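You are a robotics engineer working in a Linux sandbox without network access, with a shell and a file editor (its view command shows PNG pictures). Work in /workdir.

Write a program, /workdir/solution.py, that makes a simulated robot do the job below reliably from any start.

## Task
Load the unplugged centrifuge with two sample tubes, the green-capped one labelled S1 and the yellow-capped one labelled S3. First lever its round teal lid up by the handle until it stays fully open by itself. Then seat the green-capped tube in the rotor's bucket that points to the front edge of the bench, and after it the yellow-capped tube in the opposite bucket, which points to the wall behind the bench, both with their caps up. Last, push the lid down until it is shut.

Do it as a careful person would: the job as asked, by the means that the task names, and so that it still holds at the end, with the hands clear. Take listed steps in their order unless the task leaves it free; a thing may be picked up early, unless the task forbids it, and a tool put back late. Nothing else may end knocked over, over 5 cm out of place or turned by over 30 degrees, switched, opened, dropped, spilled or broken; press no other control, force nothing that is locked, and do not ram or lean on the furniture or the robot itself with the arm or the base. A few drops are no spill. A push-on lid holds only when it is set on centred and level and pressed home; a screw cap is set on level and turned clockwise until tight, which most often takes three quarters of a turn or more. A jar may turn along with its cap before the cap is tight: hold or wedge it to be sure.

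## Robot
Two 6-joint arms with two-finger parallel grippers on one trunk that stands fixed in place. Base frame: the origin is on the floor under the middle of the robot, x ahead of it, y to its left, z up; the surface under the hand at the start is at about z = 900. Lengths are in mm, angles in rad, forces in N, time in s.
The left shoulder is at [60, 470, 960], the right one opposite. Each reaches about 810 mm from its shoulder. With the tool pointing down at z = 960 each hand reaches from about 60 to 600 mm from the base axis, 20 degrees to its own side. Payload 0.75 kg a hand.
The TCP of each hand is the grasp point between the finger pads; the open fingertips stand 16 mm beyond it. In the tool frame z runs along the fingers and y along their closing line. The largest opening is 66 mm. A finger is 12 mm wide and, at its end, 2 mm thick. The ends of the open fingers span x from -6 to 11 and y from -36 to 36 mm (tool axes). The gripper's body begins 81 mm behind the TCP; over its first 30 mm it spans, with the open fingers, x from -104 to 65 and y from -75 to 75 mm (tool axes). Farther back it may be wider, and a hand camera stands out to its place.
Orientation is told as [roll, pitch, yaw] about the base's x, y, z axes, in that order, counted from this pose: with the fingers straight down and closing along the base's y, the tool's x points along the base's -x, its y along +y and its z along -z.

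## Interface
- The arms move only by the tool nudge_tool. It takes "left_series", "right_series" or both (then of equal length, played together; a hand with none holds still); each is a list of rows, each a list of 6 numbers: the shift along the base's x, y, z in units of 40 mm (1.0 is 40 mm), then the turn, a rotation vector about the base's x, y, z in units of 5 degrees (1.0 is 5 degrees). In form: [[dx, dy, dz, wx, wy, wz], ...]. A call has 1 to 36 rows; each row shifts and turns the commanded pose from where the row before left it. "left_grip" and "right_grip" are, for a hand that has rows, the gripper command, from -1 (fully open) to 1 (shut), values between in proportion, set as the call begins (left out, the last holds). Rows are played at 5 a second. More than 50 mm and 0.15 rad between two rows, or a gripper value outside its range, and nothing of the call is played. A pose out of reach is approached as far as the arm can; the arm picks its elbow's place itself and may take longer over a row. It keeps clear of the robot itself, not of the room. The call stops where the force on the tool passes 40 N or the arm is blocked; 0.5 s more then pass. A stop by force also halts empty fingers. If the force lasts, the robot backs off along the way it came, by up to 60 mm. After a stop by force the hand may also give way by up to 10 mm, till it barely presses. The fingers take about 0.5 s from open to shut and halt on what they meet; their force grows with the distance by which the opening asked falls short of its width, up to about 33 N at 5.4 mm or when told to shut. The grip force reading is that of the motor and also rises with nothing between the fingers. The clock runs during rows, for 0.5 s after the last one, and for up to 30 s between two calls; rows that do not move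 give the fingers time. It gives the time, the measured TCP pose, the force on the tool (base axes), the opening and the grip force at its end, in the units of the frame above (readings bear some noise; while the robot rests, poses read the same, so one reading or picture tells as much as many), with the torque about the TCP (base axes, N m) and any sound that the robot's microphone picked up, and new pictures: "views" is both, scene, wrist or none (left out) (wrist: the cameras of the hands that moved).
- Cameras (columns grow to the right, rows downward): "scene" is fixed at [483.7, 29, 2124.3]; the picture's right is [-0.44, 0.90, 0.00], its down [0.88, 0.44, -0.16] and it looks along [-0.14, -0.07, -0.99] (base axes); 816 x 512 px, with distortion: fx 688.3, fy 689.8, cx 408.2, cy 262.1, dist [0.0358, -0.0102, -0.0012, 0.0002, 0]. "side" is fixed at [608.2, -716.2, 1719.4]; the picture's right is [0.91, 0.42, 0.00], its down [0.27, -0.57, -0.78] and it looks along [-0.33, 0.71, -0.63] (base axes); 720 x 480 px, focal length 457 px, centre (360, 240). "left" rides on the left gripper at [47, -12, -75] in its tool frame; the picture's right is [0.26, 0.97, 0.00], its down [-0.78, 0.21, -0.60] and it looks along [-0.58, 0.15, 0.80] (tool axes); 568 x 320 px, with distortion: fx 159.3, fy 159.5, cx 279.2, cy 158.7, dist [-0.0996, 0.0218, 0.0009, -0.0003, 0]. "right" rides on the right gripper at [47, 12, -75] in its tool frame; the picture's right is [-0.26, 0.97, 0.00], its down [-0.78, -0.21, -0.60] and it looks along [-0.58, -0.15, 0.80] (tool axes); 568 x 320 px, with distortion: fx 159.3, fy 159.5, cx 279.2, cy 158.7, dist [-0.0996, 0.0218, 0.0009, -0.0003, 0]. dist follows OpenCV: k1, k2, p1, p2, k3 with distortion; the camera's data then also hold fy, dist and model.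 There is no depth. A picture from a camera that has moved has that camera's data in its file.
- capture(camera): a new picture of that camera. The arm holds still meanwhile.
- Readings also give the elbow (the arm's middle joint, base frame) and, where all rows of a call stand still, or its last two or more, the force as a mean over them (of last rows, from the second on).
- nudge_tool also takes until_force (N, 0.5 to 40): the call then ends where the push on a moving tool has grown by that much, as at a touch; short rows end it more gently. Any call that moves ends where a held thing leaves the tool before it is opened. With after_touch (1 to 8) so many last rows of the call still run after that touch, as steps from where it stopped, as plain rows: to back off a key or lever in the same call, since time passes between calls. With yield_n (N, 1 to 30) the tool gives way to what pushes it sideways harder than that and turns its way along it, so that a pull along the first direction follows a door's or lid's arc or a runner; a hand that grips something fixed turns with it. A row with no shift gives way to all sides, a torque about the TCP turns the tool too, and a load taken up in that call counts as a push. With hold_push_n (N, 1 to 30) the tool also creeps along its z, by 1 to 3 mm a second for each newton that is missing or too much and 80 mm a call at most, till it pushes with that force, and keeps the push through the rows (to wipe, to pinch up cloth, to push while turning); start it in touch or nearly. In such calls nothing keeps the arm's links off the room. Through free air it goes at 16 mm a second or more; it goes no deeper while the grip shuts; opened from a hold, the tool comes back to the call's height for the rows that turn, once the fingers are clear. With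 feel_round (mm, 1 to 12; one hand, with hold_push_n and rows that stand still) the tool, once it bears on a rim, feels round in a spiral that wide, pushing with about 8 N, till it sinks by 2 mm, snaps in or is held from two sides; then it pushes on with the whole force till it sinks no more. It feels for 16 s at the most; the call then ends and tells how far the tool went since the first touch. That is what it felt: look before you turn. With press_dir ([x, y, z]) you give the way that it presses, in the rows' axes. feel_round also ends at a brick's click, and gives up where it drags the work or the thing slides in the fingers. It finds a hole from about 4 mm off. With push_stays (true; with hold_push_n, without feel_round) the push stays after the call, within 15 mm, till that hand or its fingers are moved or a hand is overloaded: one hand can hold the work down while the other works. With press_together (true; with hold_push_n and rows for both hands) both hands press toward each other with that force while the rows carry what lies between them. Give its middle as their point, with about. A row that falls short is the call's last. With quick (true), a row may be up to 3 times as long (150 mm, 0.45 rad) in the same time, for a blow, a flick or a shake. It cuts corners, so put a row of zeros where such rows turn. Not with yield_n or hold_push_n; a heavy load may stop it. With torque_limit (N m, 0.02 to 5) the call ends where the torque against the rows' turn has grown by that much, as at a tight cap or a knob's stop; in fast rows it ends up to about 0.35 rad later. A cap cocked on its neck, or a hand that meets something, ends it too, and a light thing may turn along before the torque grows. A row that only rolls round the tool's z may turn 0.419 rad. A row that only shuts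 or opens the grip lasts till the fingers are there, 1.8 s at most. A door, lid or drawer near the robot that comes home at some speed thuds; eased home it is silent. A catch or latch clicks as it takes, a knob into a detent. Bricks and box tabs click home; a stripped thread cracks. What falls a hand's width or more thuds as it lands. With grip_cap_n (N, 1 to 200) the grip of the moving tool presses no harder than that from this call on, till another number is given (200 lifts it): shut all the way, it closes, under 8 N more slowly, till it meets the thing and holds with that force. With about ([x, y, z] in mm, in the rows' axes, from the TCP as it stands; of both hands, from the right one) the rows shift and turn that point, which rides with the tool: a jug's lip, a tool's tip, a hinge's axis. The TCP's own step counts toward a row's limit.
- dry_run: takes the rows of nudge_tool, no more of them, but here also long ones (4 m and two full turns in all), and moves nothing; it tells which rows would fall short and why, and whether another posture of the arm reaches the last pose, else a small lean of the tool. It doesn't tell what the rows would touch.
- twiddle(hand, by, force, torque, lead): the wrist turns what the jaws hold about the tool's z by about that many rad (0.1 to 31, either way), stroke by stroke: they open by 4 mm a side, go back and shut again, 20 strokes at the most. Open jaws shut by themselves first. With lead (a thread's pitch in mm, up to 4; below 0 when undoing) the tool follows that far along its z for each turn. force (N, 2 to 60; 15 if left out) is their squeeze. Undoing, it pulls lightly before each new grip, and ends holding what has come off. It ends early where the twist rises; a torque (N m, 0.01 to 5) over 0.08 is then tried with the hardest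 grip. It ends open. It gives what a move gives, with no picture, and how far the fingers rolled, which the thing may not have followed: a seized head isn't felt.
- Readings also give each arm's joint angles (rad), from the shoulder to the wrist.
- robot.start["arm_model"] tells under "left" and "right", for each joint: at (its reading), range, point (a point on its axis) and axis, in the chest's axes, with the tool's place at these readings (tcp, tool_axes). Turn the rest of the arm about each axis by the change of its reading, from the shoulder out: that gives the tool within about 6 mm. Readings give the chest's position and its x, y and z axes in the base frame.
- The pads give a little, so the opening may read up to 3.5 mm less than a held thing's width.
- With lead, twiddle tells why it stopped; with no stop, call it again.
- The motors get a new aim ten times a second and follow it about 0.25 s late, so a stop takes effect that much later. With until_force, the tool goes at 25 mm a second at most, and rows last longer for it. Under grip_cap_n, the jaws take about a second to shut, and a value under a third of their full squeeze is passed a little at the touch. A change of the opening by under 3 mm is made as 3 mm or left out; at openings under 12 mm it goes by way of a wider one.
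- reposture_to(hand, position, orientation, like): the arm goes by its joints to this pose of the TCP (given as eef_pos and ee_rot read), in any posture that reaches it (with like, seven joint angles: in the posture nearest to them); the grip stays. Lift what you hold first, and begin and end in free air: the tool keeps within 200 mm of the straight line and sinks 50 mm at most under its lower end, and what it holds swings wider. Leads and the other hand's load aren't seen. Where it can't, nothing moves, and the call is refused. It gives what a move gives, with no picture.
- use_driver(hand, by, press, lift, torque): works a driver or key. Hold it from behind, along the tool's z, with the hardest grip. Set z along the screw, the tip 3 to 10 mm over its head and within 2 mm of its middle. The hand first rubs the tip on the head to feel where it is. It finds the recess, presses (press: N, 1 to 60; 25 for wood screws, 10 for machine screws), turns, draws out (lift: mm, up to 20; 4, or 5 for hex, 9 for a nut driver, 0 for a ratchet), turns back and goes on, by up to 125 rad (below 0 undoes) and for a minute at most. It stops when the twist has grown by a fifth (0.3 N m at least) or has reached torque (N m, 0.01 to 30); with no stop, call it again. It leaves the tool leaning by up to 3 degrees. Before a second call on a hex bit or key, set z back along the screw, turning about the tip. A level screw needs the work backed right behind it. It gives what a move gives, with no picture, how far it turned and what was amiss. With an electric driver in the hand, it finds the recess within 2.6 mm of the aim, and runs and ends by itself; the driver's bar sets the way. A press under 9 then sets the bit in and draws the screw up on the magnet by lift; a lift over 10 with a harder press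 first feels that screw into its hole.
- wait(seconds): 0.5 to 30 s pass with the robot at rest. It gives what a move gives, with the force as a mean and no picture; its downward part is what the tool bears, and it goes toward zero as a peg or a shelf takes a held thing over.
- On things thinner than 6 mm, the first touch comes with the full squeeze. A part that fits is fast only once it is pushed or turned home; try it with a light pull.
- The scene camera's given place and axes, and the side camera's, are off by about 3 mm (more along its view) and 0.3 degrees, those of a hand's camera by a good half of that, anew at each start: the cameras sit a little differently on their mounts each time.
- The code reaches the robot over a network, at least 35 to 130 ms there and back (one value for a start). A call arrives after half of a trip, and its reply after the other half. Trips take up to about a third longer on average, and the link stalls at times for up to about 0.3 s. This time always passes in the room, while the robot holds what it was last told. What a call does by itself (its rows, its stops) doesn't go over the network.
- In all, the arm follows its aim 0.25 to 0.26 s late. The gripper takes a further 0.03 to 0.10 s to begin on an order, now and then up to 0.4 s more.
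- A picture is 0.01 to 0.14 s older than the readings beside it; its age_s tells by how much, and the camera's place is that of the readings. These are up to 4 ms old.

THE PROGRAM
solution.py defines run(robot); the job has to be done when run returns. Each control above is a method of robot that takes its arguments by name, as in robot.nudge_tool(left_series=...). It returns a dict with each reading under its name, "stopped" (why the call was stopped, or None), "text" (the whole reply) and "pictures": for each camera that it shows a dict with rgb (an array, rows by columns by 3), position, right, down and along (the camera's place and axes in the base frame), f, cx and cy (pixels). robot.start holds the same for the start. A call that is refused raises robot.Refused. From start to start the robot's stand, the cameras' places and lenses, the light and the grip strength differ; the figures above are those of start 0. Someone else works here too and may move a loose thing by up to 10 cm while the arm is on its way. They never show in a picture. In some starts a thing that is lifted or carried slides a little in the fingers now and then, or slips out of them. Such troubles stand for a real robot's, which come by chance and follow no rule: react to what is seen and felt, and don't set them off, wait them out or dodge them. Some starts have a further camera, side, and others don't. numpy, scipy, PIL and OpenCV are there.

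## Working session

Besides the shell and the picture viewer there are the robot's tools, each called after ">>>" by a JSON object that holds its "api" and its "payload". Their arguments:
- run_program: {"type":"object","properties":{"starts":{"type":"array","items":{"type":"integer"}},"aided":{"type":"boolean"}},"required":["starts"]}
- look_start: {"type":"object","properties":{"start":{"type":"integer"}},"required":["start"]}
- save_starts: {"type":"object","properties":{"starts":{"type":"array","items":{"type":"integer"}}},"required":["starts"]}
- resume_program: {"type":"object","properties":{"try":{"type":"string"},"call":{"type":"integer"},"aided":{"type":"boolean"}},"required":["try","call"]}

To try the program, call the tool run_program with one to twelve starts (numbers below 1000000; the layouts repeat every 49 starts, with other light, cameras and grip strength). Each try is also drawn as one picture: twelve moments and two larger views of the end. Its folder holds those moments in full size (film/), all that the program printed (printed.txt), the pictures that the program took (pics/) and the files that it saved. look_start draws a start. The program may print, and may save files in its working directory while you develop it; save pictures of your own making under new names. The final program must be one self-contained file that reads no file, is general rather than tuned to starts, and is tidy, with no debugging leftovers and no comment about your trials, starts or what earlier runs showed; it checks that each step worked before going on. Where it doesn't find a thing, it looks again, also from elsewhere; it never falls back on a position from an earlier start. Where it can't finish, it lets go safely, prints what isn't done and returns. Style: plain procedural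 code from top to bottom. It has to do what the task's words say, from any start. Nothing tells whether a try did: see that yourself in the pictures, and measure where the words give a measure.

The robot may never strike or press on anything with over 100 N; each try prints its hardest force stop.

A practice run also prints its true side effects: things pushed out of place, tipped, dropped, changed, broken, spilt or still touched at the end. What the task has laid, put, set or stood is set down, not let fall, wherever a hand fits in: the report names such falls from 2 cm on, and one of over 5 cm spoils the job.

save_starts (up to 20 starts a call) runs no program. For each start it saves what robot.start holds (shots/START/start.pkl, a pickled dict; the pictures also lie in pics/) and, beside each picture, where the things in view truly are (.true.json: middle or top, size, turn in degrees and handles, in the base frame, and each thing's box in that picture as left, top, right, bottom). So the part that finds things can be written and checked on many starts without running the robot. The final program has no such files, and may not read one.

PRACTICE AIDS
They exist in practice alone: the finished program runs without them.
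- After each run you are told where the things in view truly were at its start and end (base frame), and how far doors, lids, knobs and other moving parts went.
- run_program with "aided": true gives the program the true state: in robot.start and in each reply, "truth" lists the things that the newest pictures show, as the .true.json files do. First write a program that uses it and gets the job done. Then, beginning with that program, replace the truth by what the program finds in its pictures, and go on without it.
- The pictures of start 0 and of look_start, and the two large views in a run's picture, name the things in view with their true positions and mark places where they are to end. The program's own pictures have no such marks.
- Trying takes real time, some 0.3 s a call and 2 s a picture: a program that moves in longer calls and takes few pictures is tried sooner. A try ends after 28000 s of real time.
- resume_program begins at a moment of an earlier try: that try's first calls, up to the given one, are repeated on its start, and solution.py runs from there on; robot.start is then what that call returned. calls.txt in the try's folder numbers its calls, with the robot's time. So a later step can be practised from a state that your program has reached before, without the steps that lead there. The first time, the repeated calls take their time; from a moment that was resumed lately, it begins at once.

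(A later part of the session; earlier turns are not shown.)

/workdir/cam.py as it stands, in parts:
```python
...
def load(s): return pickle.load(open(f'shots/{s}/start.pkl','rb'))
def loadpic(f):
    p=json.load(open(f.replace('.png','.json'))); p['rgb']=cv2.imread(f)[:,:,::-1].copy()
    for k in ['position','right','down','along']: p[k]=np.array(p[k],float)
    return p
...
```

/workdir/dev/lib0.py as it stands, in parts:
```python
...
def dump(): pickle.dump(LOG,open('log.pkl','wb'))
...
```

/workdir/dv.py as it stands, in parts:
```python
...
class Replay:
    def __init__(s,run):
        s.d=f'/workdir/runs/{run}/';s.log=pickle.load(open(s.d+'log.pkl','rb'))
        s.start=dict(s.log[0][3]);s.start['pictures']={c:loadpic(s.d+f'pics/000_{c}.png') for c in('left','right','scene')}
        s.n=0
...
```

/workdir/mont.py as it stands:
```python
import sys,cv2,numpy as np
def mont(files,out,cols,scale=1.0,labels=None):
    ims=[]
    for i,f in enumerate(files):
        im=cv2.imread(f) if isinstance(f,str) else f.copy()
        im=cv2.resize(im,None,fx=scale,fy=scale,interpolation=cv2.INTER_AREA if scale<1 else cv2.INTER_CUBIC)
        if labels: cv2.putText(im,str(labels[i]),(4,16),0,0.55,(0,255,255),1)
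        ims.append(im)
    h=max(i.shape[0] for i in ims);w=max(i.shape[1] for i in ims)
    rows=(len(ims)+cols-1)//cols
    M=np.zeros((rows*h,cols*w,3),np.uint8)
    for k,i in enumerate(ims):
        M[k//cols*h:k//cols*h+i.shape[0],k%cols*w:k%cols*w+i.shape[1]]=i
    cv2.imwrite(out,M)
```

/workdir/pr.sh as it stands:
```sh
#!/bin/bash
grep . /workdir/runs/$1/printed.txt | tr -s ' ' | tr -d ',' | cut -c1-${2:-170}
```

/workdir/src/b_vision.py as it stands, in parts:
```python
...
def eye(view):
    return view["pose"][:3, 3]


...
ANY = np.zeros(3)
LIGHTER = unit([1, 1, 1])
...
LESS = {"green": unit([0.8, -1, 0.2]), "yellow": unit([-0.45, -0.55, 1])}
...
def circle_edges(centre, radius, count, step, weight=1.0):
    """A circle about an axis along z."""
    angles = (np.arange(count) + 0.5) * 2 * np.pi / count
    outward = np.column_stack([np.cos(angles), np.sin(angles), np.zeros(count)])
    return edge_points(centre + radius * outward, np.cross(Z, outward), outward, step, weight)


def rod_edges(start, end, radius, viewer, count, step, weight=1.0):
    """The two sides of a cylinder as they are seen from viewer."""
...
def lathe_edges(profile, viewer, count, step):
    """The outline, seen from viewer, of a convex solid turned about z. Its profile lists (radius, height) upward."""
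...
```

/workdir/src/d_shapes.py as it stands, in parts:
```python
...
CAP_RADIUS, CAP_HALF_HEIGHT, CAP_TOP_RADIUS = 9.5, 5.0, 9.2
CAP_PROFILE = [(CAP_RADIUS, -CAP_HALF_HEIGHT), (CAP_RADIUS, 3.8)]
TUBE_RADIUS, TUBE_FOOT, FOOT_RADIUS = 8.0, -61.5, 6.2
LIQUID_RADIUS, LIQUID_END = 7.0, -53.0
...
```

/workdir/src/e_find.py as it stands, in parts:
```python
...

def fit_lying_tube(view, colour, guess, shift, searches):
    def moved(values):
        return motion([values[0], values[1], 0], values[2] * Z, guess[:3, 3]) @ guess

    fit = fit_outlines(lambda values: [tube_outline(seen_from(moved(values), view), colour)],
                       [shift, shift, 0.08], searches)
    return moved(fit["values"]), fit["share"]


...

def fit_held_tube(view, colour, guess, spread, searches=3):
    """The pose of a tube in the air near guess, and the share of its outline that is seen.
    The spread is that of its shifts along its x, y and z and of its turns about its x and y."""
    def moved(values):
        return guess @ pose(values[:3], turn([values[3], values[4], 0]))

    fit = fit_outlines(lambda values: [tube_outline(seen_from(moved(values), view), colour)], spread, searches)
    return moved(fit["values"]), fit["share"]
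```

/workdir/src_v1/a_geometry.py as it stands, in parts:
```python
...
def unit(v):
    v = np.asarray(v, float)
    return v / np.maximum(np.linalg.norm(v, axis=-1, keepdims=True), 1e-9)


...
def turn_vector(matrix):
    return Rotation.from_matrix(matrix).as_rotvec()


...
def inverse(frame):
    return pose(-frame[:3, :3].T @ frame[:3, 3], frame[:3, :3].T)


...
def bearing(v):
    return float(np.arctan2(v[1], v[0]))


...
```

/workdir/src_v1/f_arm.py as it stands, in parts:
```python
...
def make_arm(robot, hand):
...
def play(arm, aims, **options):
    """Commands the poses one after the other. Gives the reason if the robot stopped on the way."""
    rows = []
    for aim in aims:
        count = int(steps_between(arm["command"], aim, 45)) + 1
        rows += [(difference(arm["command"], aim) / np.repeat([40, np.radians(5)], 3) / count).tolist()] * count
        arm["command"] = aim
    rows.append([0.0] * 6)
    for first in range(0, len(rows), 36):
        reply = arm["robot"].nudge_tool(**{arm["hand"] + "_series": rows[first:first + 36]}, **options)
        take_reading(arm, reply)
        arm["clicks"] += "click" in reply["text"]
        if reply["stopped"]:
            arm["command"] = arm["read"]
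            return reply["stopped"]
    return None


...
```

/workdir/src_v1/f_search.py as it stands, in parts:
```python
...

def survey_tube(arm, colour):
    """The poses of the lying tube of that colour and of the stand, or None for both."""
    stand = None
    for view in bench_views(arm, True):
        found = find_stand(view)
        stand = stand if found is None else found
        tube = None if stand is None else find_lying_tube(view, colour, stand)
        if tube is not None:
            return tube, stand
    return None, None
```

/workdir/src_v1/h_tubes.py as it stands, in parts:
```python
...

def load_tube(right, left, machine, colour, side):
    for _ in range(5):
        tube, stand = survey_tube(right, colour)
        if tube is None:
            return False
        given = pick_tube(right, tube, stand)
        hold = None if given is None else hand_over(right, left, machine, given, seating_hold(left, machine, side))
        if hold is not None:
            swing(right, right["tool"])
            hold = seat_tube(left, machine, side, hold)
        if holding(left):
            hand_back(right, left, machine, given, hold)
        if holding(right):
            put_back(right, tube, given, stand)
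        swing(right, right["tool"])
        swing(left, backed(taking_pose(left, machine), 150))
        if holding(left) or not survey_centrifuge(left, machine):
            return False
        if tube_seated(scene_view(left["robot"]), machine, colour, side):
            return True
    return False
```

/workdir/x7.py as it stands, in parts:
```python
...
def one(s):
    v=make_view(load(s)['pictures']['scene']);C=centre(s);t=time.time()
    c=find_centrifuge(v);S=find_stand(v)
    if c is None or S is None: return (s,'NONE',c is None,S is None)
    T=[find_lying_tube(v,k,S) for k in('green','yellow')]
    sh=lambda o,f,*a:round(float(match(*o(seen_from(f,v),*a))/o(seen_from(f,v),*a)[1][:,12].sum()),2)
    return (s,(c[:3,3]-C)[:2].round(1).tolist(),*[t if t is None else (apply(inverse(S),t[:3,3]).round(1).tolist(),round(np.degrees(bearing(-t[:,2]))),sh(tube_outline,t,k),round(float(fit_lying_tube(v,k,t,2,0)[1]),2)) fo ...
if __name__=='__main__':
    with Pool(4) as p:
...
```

```bash
cd /workdir && ./pr.sh 019_start2 150 | sed -n 1,110p; ls runs
```

```text
 fit[1] share 0.44 sup 70 [ 0. -0.7 -0.1]
 fit[1] share 0.44 sup 70 [ 0. -0. -0.1]
 fit[4] share 0.53 sup 57 [-0.1 -0.4 0.4 0.1 0. -0.6]
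 believe l [-1.5 -4.4 6.3] [-0.4 -1. -1.9] offsets [ 0.2 -0.1 -0.3 0.9 -0.9 -1.8] [ 0.8 -0.3 0.5]
 fit[6] share 0.52 sup 52 [ 0. 0. -0. 0.2 0.5 -0.1]
 believe l [ 0. 0. -0.] [ 0.1 0.3 -0. ] offsets [ 0.2 -0.1 -0.4 1.1 -0.8 -2. ] [ 1. -0.4 0.7]
 [13] t=30.2 stopped in row 12 (left hand): the force on the tool passed its limit at 40 N (the readings are from after the stop); the commanded pose 
[13] aim 3.4 lid 3.4 l t 30.2 [ 525.5 -37. 1113.8] F [-7. 10. -6.] gap 9.9 q [0.86 0.56 0.97 -0.26 0.53 1.47]
[14] aim 37.8 lid 33.3 l t 37.3 [ 524.9 19.2 1215.9] F [ 13. -16. -2.] gap 9.9 q [0.74 0.32 1.21 0.42 0.23 1.06]
[15] aim 72.2 lid 68.7 l t 44.3 [ 524.8 140.5 1282.3] F [ 16. -13. 1.] gap 9.9 q [0.49 0.06 1.44 1.37 0.38 0.25]
 fit[17] share 0.69 sup 300 [-0. -0.1 0.1 0.1 0. ]
[17] aim 98.9 lid 96.2 l t 49.9 [ 525.8 247.6 1275.5] F [ 14. -11. 1.] gap 9.9 q [0.21 -0.06 1.66 1.72 0.66 -0.04]
 fit[19] share 0.69 sup 303 [-0. 0. 0. 0.1 -0. ]
[19] aim 101.8 lid 99.0 l t 53.7 [ 525.9 258.1 1271.9] F [ 13. -10. 1.] gap 9.9 q [0.18 -0.07 1.68 1.74 0.68 -0.06]
 fit[21] share 0.69 sup 303 [ 0. -0. -0. 0.1 0. ]
[21] aim 102.8 lid 99.9 l t 57.4 [ 525.6 261.6 1270.8] F [ 17. -12. 2.] gap 9.9 q [0.17 -0.07 1.69 1.75 0.69 -0.07]
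 fit[25] share 0.70 sup 305 [-0. 0. 0. -0. -0.]
CHECKPOINT green 28
 fit[29] share 0.71 sup 96 [ 1. -0.1 0.1]
 fit[32] share 0.71 sup 96 [ 0.1 -0.1 -0. -0.4 0.3 0.4]
 believe r [ 1.7 -3.1 0.1] [-1.5 0.1 2.3] offsets [-0.1 0. 0. -0.8 0.3 -2.5] [0.7 0.2 0.4]
 fit[33] share 0.79 sup 87 [ 0.2 0.1 0. -0. -0.2 0.1]
 believe r [0.5 0.3 0. ] [ 0. -0.2 0.1] offsets [-0. 0. -0. -0.8 0.1 -2.5] [0.8 0.2 0.3]
 fit[33] share 0.51 sup 40 [-0.1 0.1 -0.2]
 fit[36] share 0.71 sup 61 [ 0.1 -0.4 -0.1 0.5 -0.2 -0.1]
 believe r [ 0.3 -1.4 -0.2] [ 0.2 -0.1 -0.2] offsets [-0.2 0. 0. -0.8 0.1 -2.4] [ 0.4 -0.2 0.1]
 fit[36] share 0.46 sup 40 [-0.1 -0. 0.1]
 fit[40] share 0.69 sup 49 [ 0. -0.1 0.2 0.4 0.3 0.2]
 believe r [ 0.1 -0.4 0.5] [0.2 0.2 0.1] offsets [-0.3 -0. 0. -0.5 0.1 -2.6] [ 0.5 -0.3 0.3]
 fit[40] share 0.49 sup 44 [-0. -0. -0.1]
[44] gripped r t 103.3 [ 537.5 -203. 951.8] err [-0.9 0.1 1.3] [ 1.1 -0.7 -0.2] F [-15. -9. 0.] gap 14.6 q [0.55 0.56 1.14 -0.1 1.25 0.61]
 fit[46] share 0.51 sup 35 [ 0.1 0.3 0.4 -0.1 -0.3]
 fit[50] share 0.63 sup 55 [ 0.1 0.1 -0.1 -0.4 -0.7]
 believe r [ 0.2 -3. 0.2] [-1.9 1. -2. ] offsets [-0.3 -0.4 -0.1 -2.4 -0.6 -0.1] [-1.2 -0.3 1.3]
[50] miss 67.8 r t 113.6 [ 540.5 -171.2 1073.5] err [ 22.1 -31.2 -21. ] [-2.8 1.5 -2. ] F [22. 6. 0.] gap 14.6 q [0.27 0.4 1.37 1.21 1.09 0.81]
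 fit[53] share 0.66 sup 58 [-0.2 0.2 0.2 -0. -0.2]
 believe r [-0.2 0.5 1. ] [-0.5 -0.1 -0.4] offsets [-0.2 -0.5 -0.2 -2.8 -0.9 0.4] [-1.5 -0.1 1.7]
[53] miss 22.7 r t 117.2 [ 517.7 -137.7 1094.5] err [ 12.4 -16.1 -10.3] [-0.7 0.3 0.5] F [-0. 2. -8.] gap 14.6 q [0.34 0.37 1.38 1.25 1.07 0.81]
 fit[57] share 0.67 sup 59 [ 0.2 0. -0.2 0.1 0. ]
 believe r [ 0.5 -0.2 -0. ] [ 0.1 -0.3 0.1] offsets [-0.2 -0.5 -0.3 -2.7 -0.9 0. ] [-1.3 -0.1 1.6]
[57] miss 1.0 r t 121.5 [ 506.2 -121.8 1105. ] err [0.9 0.5 0.1] [ 0.2 -0.2 -0.3] F [20. 6. 0.] gap 14.6 q [0.38 0.33 1.41 1.26 1.02 0.83]
[58] gripped l t 125.0 [ 469.2 -95.3 1139.3] F [-3. 4. 1.] gap 17.7 q [0.94 0.59 0.86 -0.01 0.54 -0.77]
 fit[61] share 0.73 sup 43 [-0.1 -0.3 -0. 0.1 -0. ]
 fit[65] share 0.70 sup 155 [-0.5 0.1 -0.2 0.1 -1.3 0.2 -0.3]
 believe l [-2.7 -1.6 -1.8] [ 0.1 -0.9 -0.1] offsets [ 0.6 -0. -0.2 0.4 -0.9 -1.7] [-0.1 0.1 -0.4]
 fit[65] share 0.64 sup 37 [-0.2 -0.1 0. -0. 0.2]
[65] foot [ 8.2 -9.8 83.8] seen [ 0.9 -0.3 -0.7] 0.64 l t 138.4 [ 477.8 42.5 1164.8] F [-1. -0. -6.] gap 17.7 q [0.93 0.42 0.86 -0.49 1.15 0.65]
 fit[68] share 0.69 sup 154 [ 0.4 -0.1 -0.1 -0.4 0.2 -0. 0.1]
 believe l [ 1. 0.2 -0.3] [-0.3 0.1 0.1] offsets [ 0.5 -0. -0.2 0.6 -1.1 -1.6] [ 0.1 0.1 -0.4]
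 fit[68] share 0.70 sup 41 [-0.2 0.1 0. -0.1 0.2]
[68] foot [ 0.3 0.5 13.4] seen [ 0.9 -0.3 -0.7] 0.70 l t 143.9 [ 484.3 48.3 1096.6] F [ 3. -5. 8.] gap 17.7 q [0.88 0.5 0.86 -0.34 1.23 0.6]
 fit[70] share 0.66 sup 130 [ 0. 0. 0.1 -0.1 0. -0. 0.1]
 believe l [0.1 0. 0.2] [-0.1 0. 0. ] offsets [ 0.4 -0. -0.2 0.6 -1.1 -1.6] [ 0.1 0.1 -0.4]
 fit[70] share 0.75 sup 43 [ 0.1 0. -0.1 -0. -0. ]
[70] foot [ 0.6 1.1 -2.3] seen [-0.1 -0.1 0.2] 0.75 l t 147.4 [ 485.1 48. 1080.9] F [-4. 5. -3.] gap 17.7 q [0.88 0.5 0.92 -0.35 1.2 0.62]
 fit[72] share 0.67 sup 125 [-0.1 0. -0.1 0. 0.1 0. -0. ]
 believe l [-0.1 0.1 -0.2] [0. 0.1 0. ] offsets [ 0.4 -0. -0.2 0.7 -1. -1.6] [ 0.2 0.1 -0.4]
 fit[72] share 0.63 sup 37 [ 0.6 0. -0.3 0.2 -0.3]
[72] foot [ 0.1 0.3 -10.2] seen [-1.4 0.6 1.8] 0.63 l t 150.6 [ 485. 47.3 1073.1] F [ 5. -6. 8.] gap 17.7 q [0.88 0.5 0.94 -0.35 1.18 0.63]
 fit[74] share 0.65 sup 101 [-0. -0. -0. -0. 0.1 0. -0. ]
 believe l [-0. -0.1 -0.1] [-0. 0.1 0. ] offsets [ 0.4 -0. -0.2 0.8 -1. -1.5] [ 0.2 0.1 -0.4]
 fit[74] share 0.50 sup 29 [ 0.8 0.2 -0.3 -0.1 -0.4]
[74] foot [ 3.1 -0.9 -20.9] seen [0. 0. 0.] 0.50 l t 153.9 [ 485. 46.7 1063.1] F [-1. 1. 3.] gap 17.7 q [0.88 0.5 0.97 -0.36 1.15 0.64]
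 fit[76] share 0.62 sup 79 [ 0. -0. -0. -0. -0. 0.2 -0.4]
 believe l [ 0.1 0. -0.1] [-0. 0. 0.2] offsets [ 0.4 -0. -0.2 0.7 -1. -1.4] [ 0.2 0. -0.4]
 fit[76] share 0.46 sup 26 [-0.6 -0.1 0.2 -0.2 0.2]
[76] foot [ 0.3 -0.3 -31.5] seen [ 1.4 -1.1 -1.6] 0.46 l t 156.9 [ 483.1 47.3 1052.5] F [ 8. -8. 8.] gap 17.7 q [0.88 0.5 1.0 -0.36 1.14 0.65]
 fit[84] share 0.67 sup 292 [ 0. -0. 0. 0. -0.]
CHECKPOINT yellow 85
 fit[86] share 0.77 sup 104 [ 1.1 -0.1 0.1]
 fit[89] share 0.77 sup 103 [-0.5 0.3 -1. 0.9 0.4 1.4]
 believe r [-3.7 5.5 -7.3] [2.4 2.1 3.5] offsets [-0.6 -0.2 0.2 0.4 -0.7 -3.4] [-1. -1. 0.2]
 fit[90] share 0.83 sup 90 [ 0.1 -0.1 -0.1 0.2 0.2 0.1]
 believe r [ 0.2 -0.3 -0.3] [0.1 0.1 0. ] offsets [-0.7 -0.1 0.3 0.5 -0.7 -3.5] [-0.8 -1.1 0.2]
 fit[90] share 0.48 sup 37 [-0.2 -0.1 0.1]
 fit[92] share 0.76 sup 62 [ 0.1 0.1 0.1 -0.3 -0.1 -0.1]
 believe r [0.4 0.3 0.3] [-0.2 -0.1 -0. ] offsets [-0.7 -0.1 0.2 0.3 -0.7 -3.4] [-0.7 -0.9 0.2]
 fit[92] share 0.57 sup 51 [ 0. -0. 0.1]
 fit[96] share 0.67 sup 52 [ 0. 0.1 0. -0.2 -0. -0.1]
 believe r [0. 0.4 0.1] [-0.2 -0. 0. ] offsets [-0.6 -0.1 0.2 0.2 -0.7 -3.3] [-0.7 -0.8 0.2]
 fit[96] share 0.56 sup 49 [ 0. 0. -0.]
[100] gripped r t 196.9 [ 537.8 -325.2 951.5] err [-0.1 -0. 1. ] [ 0.2 -1.3 -0.2] F [-10. -3. 0.] gap 14.6 q [0.33 0.37 1.45 -0.07 1.11 0.39]
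 fit[102] share 0.48 sup 33 [-0.2 0.1 -0.3 -0.2 -0.2]
 fit[106] share 0.60 sup 54 [ 0.1 -0.6 0.1 -0.2 -0. ]
 believe r [-5. -1.9 -3.3] [-0.2 0.6 -0.1] offsets [-0.6 -0.2 0.7 -0.2 -0.2 -3. ] [-3.1 -1.7 -0.2]
[106] miss 63.8 r t 207.8 [ 532.2 -158.7 1070.3] err [ 12.5 -31.6 -20.2] [-1.3 0.5 0.5] F [-18. -5. -2.] gap 14.6 q [0.25 0.55 1.24 1.38 1.34 0.71]
 fit[109] share 0.62 sup 54 [ 0.1 0.1 -0.1 -0. 0.1]
 believe r [ 0.5 -0.3 -0.3] [0.1 0.2 0.1] offsets [-0.7 -0.2 0.7 -0. -0.1 -2.9] [-2.8 -1.7 -0.3]
[109] miss 24.3 r t 211.2 [ 519.3 -126.5 1091.2] err [ 12.3 -18. -9.8] [0.1 0.1 0.8] F [-2. 1. -8.] gap 14.6 q [0.32 0.52 1.23 1.4 1.28 0.74]
 fit[111] share 0.46 sup 35 [ 0.4 0.1 -0. -0. 0.1]
 believe r [ 0.2 -0.5 -0.1] [0.2 0.2 0.2] offsets [-0.8 -0.1 0.7 0.1 0.1 -2.9] [-2.5 -1.7 -0.4]
[111] miss 1.4 r t 213.1 [ 507.5 -109. 1101.1] err [ 0.6 -0.5 0.1] [0.4 0.4 0.6] F [18. 6. -1.] gap 14.6 q [0.36 0.49 1.25 1.4 1.24 0.77]
[112] gripped l t 216.3 [ 471.3 -92.2 1139.3] F [-4. 4. 2.] gap 18.0 q [0.93 0.59 0.84 -0.01 0.57 -0.77]
 fit[115] share 0.60 sup 31 [ 0.2 -0.3 0.8 0. -0.2]
 fit[119] share 0.97 sup 25 [ 0.3 0.1 -0. 0.1 0.1 -0. -0. ]
 believe l [ 1.6 2. -0.1] [ 0.3 -0. 0.2] offsets [ 0.3 -0. -0.2 0.6 -0.9 -1.6] [ 0.4 0.1 -0.3]
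 fit[119] share 0.57 sup 29 [ 0.5 -0. -0.2 0.1 0.1]
[119] foot [11.2 -2.1 89.5] seen [-0.1 0.3 0.7] 0.57 l t 229.4 [ 587.8 50.2 1166.5] F [-19. 20. -12.] gap 17.7 q [0.78 0.58 0.74 -0.57 0.82 0.62]
 fit[124] share 0.78 sup 69 [-0.8 0.2 0.4 -0. -0.7 0.1 -0.3]
 believe l [-2.2 -0.5 0.9] [-0.1 -0.4 -0.1] offsets [ 0.5 -0.1 -0.1 0.3 -0.9 -1.4] [-0.6 0.7 -0.6]
 fit[124] share 0.50 sup 26 [ 0.2 0.3 0.1 -0.2 0.6]
[124] foot [-2.6 -0.4 12.1] seen [ 0.9 0.1 -1.6] 0.50 l t 236.3 [ 586.4 47. 1091.9] F [-10. 12. -6.] gap 17.7 q [0.77 0.66 0.74 -0.45 0.92 0.57]
 fit[126] share 0.78 sup 69 [ 0.1 -0.3 -0.1 0.1 0.1 0.1 -0.1]
 believe l [ 0.2 -0.6 -0.3] [0. 0. 0.] offsets [ 0.5 -0.1 -0.2 0.3 -0.9 -1.4] [-0.3 0.4 -0.5]
 fit[126] share 0.57 sup 29 [0. 0. 0.2 0. 0.6]
[126] foot [-1.3 -0.8 8.3] seen [ 0.9 0.2 -2. ] 0.57 l t 239.0 [ 587.5 46.4 1088.1] F [ 4. -5. 8.] gap 17.7 q [0.77 0.66 0.76 -0.46 0.9 0.58]
 fit[128] share 0.76 sup 60 [ 0.1 0. 0.1 0. 0.2 0.1 -0.1]
 believe l [0.2 0.1 0.2] [0. 0.1 0. ] offsets [ 0.5 -0.1 -0.2 0.3 -0.9 -1.4] [-0.2 0.3 -0.4]
 fit[128] share 0.54 sup 27 [-0.1 -0.1 0.2 0.1 0.5]
[128] foot [-1.4 -1.4 2.9] seen [ 0.8 0.2 -1.8] 0.54 l t 241.7 [ 587.7 45.4 1082.7] F [ 6. -6. 8.] gap 17.7 q [0.77 0.66 0.77 -0.46 0.89 0.59]
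004_start2
005_start2
006_start0
007_start2
008_start2
009_start2
010_start2
011_start2
012_start2
012_start5
013_start0
013_start1
013_start22
013_start36
013_start4
013_start6
014_start0
014_start1
014_start36
014_start4
015_start0
015_start1
015_start19
015_start36
016_start0
016_start2
017_start2
018_start0
018_start1
019_start10
019_start11
019_start13
019_start19
019_start2
019_start20
019_start3
019_start36
019_start4
019_start7
019_start8
019_start9
020_start20
```

```bash
cd /workdir && cat > x27.py <<'E'
# replays v1 on logs, recording tube fits
import glob,sys,pickle,json,numpy as np
from multiprocessing import Pool
from cam import loadpic
class Seq:
    class Refused(Exception): pass
    def __init__(s,run):
        s.d=f'/workdir/runs/{run}/';s.log=pickle.load(open(s.d+'log.pkl','rb'))
        s.start=dict(s.log[0][3]);s.files={c:sorted(glob.glob(s.d+f'pics/*_{c}.png')) for c in('left','right','scene','side')}
        s.start['pictures']={c:loadpic(f.pop(0)) for c,f in s.files.items() if f};s.n=0
    def nudge_tool(s,**k): s.n+=1;assert s.log[s.n][1]=='nudge_tool',s.n;return s.log[s.n][3]
    def capture(s,camera):
        s.n+=1;assert s.log[s.n][1]=='capture',s.n
        return dict(s.log[s.n][3],pictures={camera:loadpic(s.files[camera].pop(0))})
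def one(run):
    G={}
    for f in sorted(glob.glob('src_v1/*.py')): exec(compile(''.join(l for l in open(f) if not l.lstrip().startswith('DBG')),f,'exec'),G)
    R=Seq(run);out=[];st={}
    import inspect
    def wrap(name):
        f=G[name]
        def g(view,guess,*a):
            r=f(view,guess,*a);who=inspect.stack()[1].function
            if view['rgb'].shape[0]==320: out.append(dict(run=run,n=R.n,who=who,name=name,view=dict(view,rgb=view['rgb'].astype('uint8')),guess=guess,args=a,res=r,colour=st['c'],stand=st['s'],truth=R.log[R.n][3].get('truth'),poses={k:v['pose'].copy() for k,v in st['arms'].items()},rotor=st['m']['rotor']))
            return r
        G[name]=g
    wrap('fit_lying_tube');wrap('fit_held_tube')
    f0=G['survey_tube']
    def sv(arm,c): st['c']=c;r=f0(arm,c);st['s']=r[1];return r
    G['survey_tube']=sv
    f1=G['load_tube']
    def lt(r,l,m,*a): st['arms']={'r':r,'l':l};st['m']=m;return f1(r,l,m,*a)
    G['load_tube']=lt
    try: G['run'](R)
    except Exception as e: print(run,'diverged',repr(e))
    return out
if __name__=='__main__':
    runs=[d.split('/')[-1] for d in sorted(glob.glob('runs/019_*'))]
    with Pool(2) as p: A=sum(p.map(one,runs),[])
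    pickle.dump(A,open('fits.pkl','wb'));print(len(A))
E
time OMP_NUM_THREADS=1 python x27.py
```

```text
Done: both tubes are seated and the lid is shut.
Done: both tubes are seated and the lid is shut.
Done: both tubes are seated and the lid is shut.
Done: both tubes are seated and the lid is shut.
Done: both tubes are seated and the lid is shut.
Done: both tubes are seated and the lid is shut.
Not done: seat the green-capped tube, seat the yellow-capped tube, shut the lid
Done: both tubes are seated and the lid is shut.
Done: both tubes are seated and the lid is shut.
Done: both tubes are seated and the lid is shut.
Done: both tubes are seated and the lid is shut.
Done: both tubes are seated and the lid is shut.
481
real	5m57.520s
user	10m51.769s
sys	0m22.769s
```

```bash
cd /workdir && cat > x28.py <<'E'
from dv import *
import dv
A=pickle.load(open('fits.pkl','rb'))
for a in A: a['view']=dict(a['view'],rgb=a['view']['rgb'].astype(np.float32))
P=dict(fr=6.2,fs=LIGHTER,lw=1.5,sw=.7,fw=1)
def tube_outline(view, colour):
    viewer = eye(view)
    top = circle_edges(CAP_HALF_HEIGHT * Z, CAP_TOP_RADIUS, 24, ANY, unit(viewer)[2] > 0.2)
    cap = lathe_edges(CAP_PROFILE, viewer, P.get('cn',36), LESS[colour])
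    cap[:, 12] *= (cap[:, 2] < 0) | (top[0, 12] == 0)
    foot = lathe_edges([(P['fr'], TUBE_FOOT), (TUBE_RADIUS, 0)], viewer, 24, P['fs'])[:24];foot[:,12]*=P['fw']
    liquid = lathe_edges([(LIQUID_RADIUS, LIQUID_END), (LIQUID_RADIUS, 0)], viewer, 24, -LIGHTER)[:24]
    liquid[:, 12] *= P['lw'] * (liquid[:, 6:9] @ unit(viewer * [1, 1, 0]) > 0.5)
    return view, np.vstack([top, cap, foot, liquid, rod_edges(-4 * Z, 4 * Z, CAP_RADIUS, viewer, 5, LESS[colour]),
                            rod_edges(-8 * Z, (TUBE_FOOT + 4) * Z, TUBE_RADIUS, viewer, 16, ANY, P['sw'])])
dv.tube_outline=tube_outline
def ev(**k):
    old=dict(P);P.update(k);print(k)
    E=[];E0=[]
    for a in A:
        if a['name']=='fit_lying_tube' and a['who']=='pick_tube':
            for L,(T,sh) in ((E,fit_lying_tube(a['view'],a['colour'],a['res'][0],2,0)),(E0,a['res'])):
                t=inverse(a['stand'])@T;L.append([t[0,3],abs(t[1,3]),np.degrees(bearing(-t[:,2])),sh])
    for L in (E0,E)[bool(k):]: L=np.array(L);print('  lying',np.median(L,0).round(2).tolist(),(np.median(abs(L-np.median(L,0)),0)*1.48).round(2).tolist(),'minshare',L[:,3].min().round(2))
    for who in('pick_tube','hand_over'):
        L=[]
        for a in A:
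            if a['name']=='fit_held_tube' and a['who']==who:
                T,sh=fit_held_tube(a['view'],a['colour'],a['res'][0],[2,2,2,.06,.06],0);d=inverse(a['res'][0])@T
                L.append([*d[:3,3],*np.degrees(turn_vector(d[:3,:3]))[:2],sh,a['res'][1]])
        L=np.array(L);print('  ',who,L.mean(0).round(2).tolist(),L.std(0).round(2).tolist(),L[:,5:].min(0).round(2).tolist())
    P.clear();P.update(old)
if __name__=='__main__':
    ev();ev(fr=7.2,fs=ANY,lw=0,sw=1,cn=24);ev(fs=ANY);ev(sw=1)
E
python x28.py
```

```text
{}
  lying [-47.48, 60.33, 0.42, 0.54] [0.21, 0.45, 0.46, 0.06] minshare 0.43
  lying [-47.51, 60.38, 0.18, 0.49] [0.2, 0.56, 0.75, 0.05] minshare 0.39
   pick_tube [-0.02, -0.02, -0.14, -0.2, -0.18, 0.51, 0.54] [0.29, 0.11, 0.14, 0.49, 0.39, 0.05, 0.04] [0.43, 0.47]
   hand_over [0.41, 0.27, -0.35, -0.66, 1.02, 0.59, 0.62] [0.6, 0.18, 0.35, 0.35, 0.59, 0.06, 0.06] [0.43, 0.46]
{'fr': 7.2, 'fs': array([0., 0., 0.]), 'lw': 0, 'sw': 1, 'cn': 24}
  lying [-47.5, 60.31, 0.39, 0.56] [0.19, 0.51, 0.57, 0.06] minshare 0.43
   pick_tube [-0.25, -0.09, -0.13, 0.26, -0.25, 0.55, 0.54] [0.29, 0.1, 0.07, 0.25, 0.35, 0.04, 0.04] [0.45, 0.47]
   hand_over [0.84, 0.18, -0.47, -0.16, 0.5, 0.63, 0.62] [0.49, 0.17, 0.35, 0.25, 0.52, 0.05, 0.06] [0.52, 0.46]
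{'fs': array([0., 0., 0.])}
  lying [-47.48, 60.39, 0.49, 0.55] [0.2, 0.56, 0.8, 0.05] minshare 0.43
   pick_tube [-0.03, -0.07, -0.14, 0.14, -0.04, 0.52, 0.54] [0.26, 0.12, 0.14, 0.72, 0.49, 0.05, 0.04] [0.42, 0.47]
   hand_over [0.43, 0.24, -0.35, -0.55, 1.12, 0.59, 0.62] [0.59, 0.2, 0.34, 0.42, 0.56, 0.06, 0.06] [0.44, 0.46]
{'sw': 1}
  lying [-47.51, 60.36, 0.22, 0.49] [0.21, 0.55, 0.71, 0.05] minshare 0.39
   pick_tube [-0.02, -0.02, -0.14, -0.03, -0.14, 0.51, 0.54] [0.28, 0.12, 0.15, 0.45, 0.41, 0.05, 0.04] [0.43, 0.47]
   hand_over [0.34, 0.26, -0.32, -0.62, 1.0, 0.6, 0.62] [0.58, 0.17, 0.34, 0.36, 0.59, 0.05, 0.06] [0.47, 0.46]
```

```bash
cd /workdir && cat dev/p6.py; ./pr.sh 020_start20 200 | tail -60; cat x26.py | head -40
```

```text
VERB=False
def main(robot):
    L=make_arm(robot,'left');M={};survey_centrifuge(L,M)
    G=raised(upright(M,-1,10)@inverse(cap_hold(.66)),90);swing(L,G);foot=apply(cap_hold(.66),-61.5*Z)
    q0=posture_read_as(L,L['command'],L['joints']);J=read_pose(L,q0)[1];S=1000*J[:3]+np.cross(J[3:].T,L['pose'][:3,:3]@foot).T
    dq=np.linalg.lstsq(np.vstack([S,30*J[3:],np.diag(JOINT_COST)]),np.r_[-Z,np.zeros(9)],rcond=None)[0]
    p0=apply(L['read'],foot)
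    for rep in range(4):
        out=[]
        for d in(6,12,14,16,18,24,24,24,12,0):
            play(L,[read_pose(L,q0+dq*d)[0]]);out.append(apply(L['read'],foot)-p0+d*Z)
        print('rep',rep);print(np.array(out).T)
    grasp_handle(L,M);L['sag']=JOINT_SAG.copy()
    for a in np.arange(0,.6,.06):
        follow(L,[handle_grasp(L,M['body'],a+b) for b in(.02,.04,.06)]);la=lid_angle(M['body'],L['pose'][:3,3],HANDLE)
        show(L,handle_grasp(L,M['body'],la),'aim %.1f lid %.1f str %d'%(np.degrees(a+.06),np.degrees(la),stretch(L,L['pose'])))
rep 0
[[-0.4 -1. -0. 0.1 -1.5 -2.4 -2.7 -2.7 -1.2 -2. ]
 [-0.1 0. -0.9 -0.4 1.4 2. 2.3 2.3 0.9 1.6]
 [ 2.6 2.8 0.3 2.8 15.1 19.3 21.7 21.8 12. 17.3]]
rep 1
[[ 0.2 0.1 0.3 0. -0.9 -2. -1.9 -1.8 -1.4 -0.8]
 [-0.3 -0.2 1.5 1.1 2.3 2.8 2.7 2.8 2. 2.5]
 [ 2.2 3.9 7.5 8.5 12. 15.1 15.4 16. 15.1 15.5]]
rep 2
[[-0.5 -1. -0. -0.9 -0.1 -2.5 -2.5 -2.5 -1.1 -1.1]
 [ 1.6 1.8 0.5 0.9 0.3 2.7 2.7 2.7 1.7 1.5]
 [16.9 18.9 14.5 12.4 9.6 20.6 20.7 20.8 16.2 14.5]]
rep 3
[[-1.6 -0.2 -0.7 0.4 -0.7 0.2 0.2 0. -2.5 -2.2]
 [ 1.4 0.5 1.4 -0. 2.8 1.6 1.5 1.5 1.4 2.3]
 [22.6 10.5 14.8 8.6 17. 10.5 10.4 10.3 14.6 20. ]]
[51] aim 3.4 lid 0.6 str 568 l t 65.9 [ 519.5 -44.1 1103.4] err [-0.9 -0.7 0.1] [0.4 1.1 0.6] F [ -4. 4. -13.] gap 7.8 q [0.87 0.55 0.98 -0.27 0.53 1.37]
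[52] aim 6.9 lid 0.7 str 567 l t 67.3 [ 519.6 -44.1 1104. ] err [-0.8 -0.8 0.2] [-0.1 1.5 0.2] F [ 21. -29. 3.] gap 7.8 q [0.87 0.55 0.98 -0.25 0.53 1.35]
 [53] t=68.3 stopped in row 3 (left hand): the force on the tool passed its limit at 40 N (the readings are from after the stop); the commanded pose is now the measured one 
[53] aim 10.3 lid 0.9 str 566 l t 68.3 [ 519.7 -43.7 1104.7] err [-0.8 -0.6 0.1] [-1. 1.6 0.2] F [ -8. 12. -10.] gap 7.8 q [0.87 0.55 0.99 -0.24 0.51 1.35]
 [54] t=69.5 stopped in row 4 (left hand): the force on the tool passed its limit at 40 N (the readings are from after the stop); the commanded pose is now the measured one 
[54] aim 13.8 lid 4.2 str 563 l t 69.5 [ 519.9 -40.5 1117.2] err [-0.5 -0.4 0.1] [-4.7 2.3 -0.1] F [-9. 11. -7.] gap 7.8 q [0.85 0.52 1.02 -0.16 0.47 1.33]
 [55] t=70.6 stopped in row 3 (left hand): the force on the tool passed its limit at 40 N (the readings are from after the stop); the commanded pose is now the measured one 
[55] aim 17.2 lid 7.9 str 559 l t 70.6 [ 520.2 -36.1 1131.3] err [-0.3 -0.3 0.1] [-4.5 1.5 -0. ] F [-8. 11. -6.] gap 7.6 q [0.84 0.49 1.04 -0.15 0.42 1.33]
[56] aim 20.6 lid 14.9 str 553 l t 72.2 [ 520.3 -25.8 1156.8] err [-0.2 -0.6 0.3] [-4.1 2.1 -0.8] F [ 24. -29. 3.] gap 7.6 q [0.81 0.44 1.09 0.02 0.35 1.24]
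[57] aim 24.1 lid 18.5 str 548 l t 73.5 [ 520.6 -19. 1169.8] err [ 0.1 -0.6 0.3] [-3.7 1.6 -0.6] F [ 24. -29. 4.] gap 7.6 q [0.8 0.41 1.13 0.09 0.3 1.21]
[58] aim 27.5 lid 22.1 str 545 l t 74.9 [ 521.1 -11.5 1181.7] err [ 0.5 -0.5 0.3] [-2.9 1.9 -0.6] F [ 24. -25. 3.] gap 7.6 q [0.79 0.38 1.15 0.18 0.28 1.15]
[59] aim 30.9 lid 27.1 str 540 l t 76.3 [ 521.2 0.4 1197.7] err [ 0.6 -0.2 0.2] [-1.7 1.2 -0.4] F [ 26. -25. 5.] gap 7.6 q [0.77 0.34 1.19 0.31 0.24 1.06]
[60] aim 34.4 lid 30.4 str 537 l t 77.7 [ 521.2 8.3 1207.8] err [ 0.6 -0.6 0.5] [-1.5 1.2 -0.6] F [ 23. -19. 2.] gap 7.6 q [0.75 0.32 1.21 0.43 0.22 0.95]
real 126 calls 60
from x16 import *
np.set_printoptions(precision=1,suppress=True,linewidth=200,sign=' ')
for run in('020_start20','018_start0','018_start1','019_start4'):
    T=track(run,'left');R=Replay(run);arm=make_arm(R,'left')
    for e in T:
        rep=R.log[e['n']][3];e['tau']=-read_pose(arm,e['Q'])[1].T@np.r_[rep['left_wrist_force'],rep['left_wrist_torque']]
    if run[:3]=='020':
        for e in T:
            if 6<e['n']<14 or e['n']>46: print(e['n'],((e['A']-e['raw'])*1e3).round(),e['tau'].round(2).tolist())
    else:
        print(run,'K',[np.polyfit([(e['A']-e['raw'])[j] for e in T],[e['tau'][j] for e in T],1)[0].round() for j in range(6)],np.percentile([e['tau'] for e in T],[10,90],axis=0).round(2).tolist())
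        for e in T:
            if 5<e['gap']<11: print(e['n'],((e['A']-e['raw'])*1e3).round(),e['tau'].round(2).tolist())
```

```bash
cd /workdir && cat x25.py; python x25.py | tail -30; cat x16.py | head -30
```

```text
import re,glob,numpy as np,sys
P=[]
for f in sorted(glob.glob(f'runs/{sys.argv[1]}_*/printed.txt')):
    R=[(int(n),np.array(a.split(),float),np.array(b.split(),float)) for n,a,b in re.findall(r'\[(\d+)\] foot \[([^\]]*)\] seen \[([^\]]*)\]',open(f).read())]
    for (n,a,s0),(m,b,s) in zip(R,R[1:]):
        if 'start3/' in f and 122<n<176 or 'start10/' in f and n>65 or 'start20/' in f and 132<n<190 or 'start2/' in f and n>120: continue
        if m==n+2 and 1<a[2]<25 and np.abs(s).sum()>0: P.append(np.r_[a,b])
P=np.array(P);u=np.array([.72,-.69]);w=np.array([.69,.72])
for nm,d in(('radial',u),('side',w),('x',[1,0]),('y',[0,1])):
    a,b=P[:,:2]@d,P[:,3:5]@d;print(nm,len(a),'sd',a.std().round(2),b.std().round(2),'fit',np.polyfit(a,b,1).round(2))
    k=P[:,2]<8;print('   close',k.sum(),a[k].std().round(2),b[k].std().round(2),np.polyfit(a[k],b[k],1).round(2))
k=P[:,2]>8;print(P[k,5].mean(),P[k,5].std());k=P[:,5]<-2;print(P[k,5].mean(),P[k,5].std())
from dv import *
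def track(run,hand):
    R=Replay(run);arm=make_arm(R,hand);cmd=arm['read'];out=[]
    files=sorted(glob.glob(R.d+f'pics/*_{hand}.json'));pics=R.pics(hand)
    for i,(n,name,kw,rep) in enumerate(R.log):
        if name=='nudge_tool' and hand+'_series' in kw:
            for r in kw[hand+'_series']: cmd=displaced(cmd,np.array(r)*np.repeat([40,np.radians(5)],3))
            take_reading(arm,rep)
            if rep['stopped']: cmd=arm['read']
            q0=arm['joints'].copy();fine=False
            if n+1 in pics:
                j=json.load(open(files[pics.index(n+1)]))
                P=pose(j['position'],Rotation.from_matrix(np.column_stack([j['right'],j['down'],j['along']])).as_matrix())
                take_pose(arm,P@inverse(arm['given mount']));fine=True
            out.append(dict(n=n,A=posture_read_as(arm,cmd,arm['joints']),Q=arm['joints'].copy(),Q0=q0,raw=np.array(rep[hand+'_joint angles'])[JOINTS],fine=fine,rows=len(kw[hand+'_series']),F=rep[hand+'_wrist_force'],pos=arm['read'][:3,3],gap=arm['opening']))
    return out
if __name__=='__main__':
    D={}
    for d in sorted(glob.glob('runs/01[89]_*')):
        run=os.path.basename(d);D[run]=track(run,'left')
    pickle.dump(D,open('track.pkl','wb'))
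    np.set_printoptions(precision=1,suppress=True,linewidth=200,sign=' ',floatmode='fixed')
    for run in('018_start0','018_start1'):
        T=D[run]
        for a,b in zip(T,T[1:]):
            if b['fine'] and 17<b['gap']<19 and b['pos'][2]<1125: print(b['n'],b['rows'],'dA',(b['A']-a['A'])*1e3,'dQ',(b['Q']-a['Q'])*1e3,'A-Q',(b['A']-b['Q'])*1e3)Traceback (most recent call last):
  File "/workdir/x25.py", line 3, in <module>
    for f in sorted(glob.glob(f'runs/{sys.argv[1]}_*/printed.txt')):
                                      ~~~~~~~~^^^
IndexError: list index out of range
```

```bash
cd /workdir && python x25.py 019; cat > x29.py <<'E'
from dv import *
D=pickle.load(open('track.pkl','rb'))
np.set_printoptions(precision=1,suppress=True,linewidth=200,sign=' ',floatmode='fixed')
seqs=[]
for run,T in D.items():
    arm=make_arm(Replay(run),'left');cur=[]
    for a,b in zip(T,T[1:]):
        if b['fine'] and 17<b['gap']<19 and b['pos'][2]<1125 and b['n']-a['n']<=2:
            cur.append(b);b['dA']=b['A']-a['A'];b['dQ']=b['Q']-a['Q']
        elif cur: seqs.append((run,cur));cur=[]
for run,s in seqs:
    if len(s)>12:
        print(run)
        for b in s: print(b['n'],b['rows'],'z %.1f'%b['pos'][2],'dA',b['dA']*1e3,'dQ',b['dQ']*1e3,'A-Q',(b['A']-b['Q'])*1e3)
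        break
E
python x29.py
```

```text
radial 69 sd 1.01 0.99 fit [-0.25  0.03]
   close 43 1.13 1.05 [-0.32 -0.13]
side 69 sd 1.29 0.95 fit [ 0.23 -0.03]
   close 43 0.99 0.84 [-0.07 -0.16]
x 69 sd 1.25 0.98 fit [ 0.05 -0.03]
   close 43 1.06 0.98 [-0.27 -0.2 ]
y 69 sd 1.06 0.97 fit [ 0.03 -0.04]
   close 43 1.07 0.92 [-0.15 -0.01]
2.726923076923077 2.426545136974614
-7.095000000000001 2.6883963621460283
019_start10
62 3 z 1096.3 dA [ -0.6   0.0  14.7  -3.4 -19.4   7.0] dQ [ -2.3   0.7  17.9  -0.6 -15.6   3.9] A-Q [-3.5  2.8 -2.8  5.5 -3.8 -0.5]
64 4 z 1087.9 dA [  0.2  -0.0  25.8   6.8 -25.1  16.7] dQ [ -0.2   0.4  26.8   2.9 -29.7  21.3] A-Q [-3.2  2.4 -3.8  9.5  0.8 -5.2]
66 4 z 1087.5 dA [ 1.4 -0.0 -7.1  1.4 11.0 -1.5] dQ [ 0.7  0.3  0.3 -0.8  2.9  0.1] A-Q [ -2.4   2.1 -11.2  11.6   8.9  -6.8]
68 4 z 1083.9 dA [  0.3  -0.0  39.4 -11.3 -38.4  14.1] dQ [  0.4  -2.9  23.5 -21.5 -34.6  18.5] A-Q [ -2.6   5.0   4.7  21.8   5.1 -11.1]
70 3 z 1084.8 dA [  0.9  -0.0 -34.2  10.8  30.0 -13.6] dQ [  1.4  -0.5 -10.9  11.9  30.9  -6.2] A-Q [ -3.1   5.5 -18.6  20.7   4.2 -18.5]
72 4 z 1083.7 dA [ -1.0  -0.0  36.5 -11.7 -31.6   8.0] dQ [  1.8  -1.6  13.6 -12.9 -30.5   2.9] A-Q [ -5.9   7.1   4.3  21.9   3.1 -13.4]
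74 3 z 1086.2 dA [  1.0  -0.0 -38.6  12.1  34.5 -15.4] dQ [ -0.5   0.5 -18.8  18.2  39.5 -11.5] A-Q [ -4.4   6.5 -15.5  15.8  -1.9 -17.2]
76 3 z 1091.4 dA [  0.6  -0.0 -20.3   5.0  20.6  -7.6] dQ [ -0.0   2.3 -20.5   5.0  18.4  -9.1] A-Q [ -3.8   4.2 -15.2  15.8   0.3 -15.7]
78 4 z 1089.7 dA [  6.3  -0.0  27.9 -39.4 -33.5  13.8] dQ [  4.0   1.0  14.3 -30.5 -27.4   5.2] A-Q [-1.5  3.2 -1.6  7.0 -5.8 -7.0]
80 4 z 1089.2 dA [  4.2  -0.0   3.5 -13.2   4.5  12.0] dQ [ 0.1  0.7  0.7 -1.1 -0.1 -1.0] A-Q [ 2.6  2.5  1.2 -5.1 -1.2  6.0]
82 4 z 1082.8 dA [  3.5  -0.0  39.4 -22.0 -36.8  27.6] dQ [  5.4   0.7  31.4 -42.1 -39.8  39.3] A-Q [ 0.8  1.8  9.2 15.0  1.8 -5.7]
84 3 z 1085.6 dA [  0.7  -0.0 -40.9  14.0  36.8 -17.8] dQ [  3.5  -0.3 -18.1  17.8  37.0 -14.6] A-Q [ -2.0   2.0 -13.6  11.2   1.6  -8.9]
86 3 z 1092.2 dA [  0.4  -0.0 -21.4   6.1  21.6  -9.0] dQ [  1.2  -0.3 -22.2   7.1  20.8 -12.1] A-Q [ -2.8   2.3 -12.9  10.2   2.4  -5.8]
88 4 z 1089.9 dA [  2.6  -0.0  23.0 -18.4 -14.0  19.4] dQ [ 0.2  1.0  6.4 -9.8 -0.3 15.4] A-Q [ -0.4   1.3   3.7   1.6 -11.4  -1.9]
90 4 z 1083.1 dA [  2.5  -0.0  43.7 -16.7 -45.6  20.7] dQ [  2.8   0.7  32.8 -30.9 -48.7  23.5] A-Q [-0.7  0.5 14.7 15.9 -8.3 -4.6]
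92 4 z 1081.9 dA [  8.8  -0.1  25.3 -32.3 -23.0  29.2] dQ [  6.4  -5.0  22.5 -40.0 -29.5  34.2] A-Q [ 1.7  5.4 17.5 23.6 -1.8 -9.6]
94 4 z 1080.8 dA [  7.9  -0.1  39.4 -22.2 -24.8  30.0] dQ [  3.9 -16.6  33.5 -29.8 -32.0  17.6] A-Q [  5.7  22.0  23.4  31.1   5.4   2.8]
```

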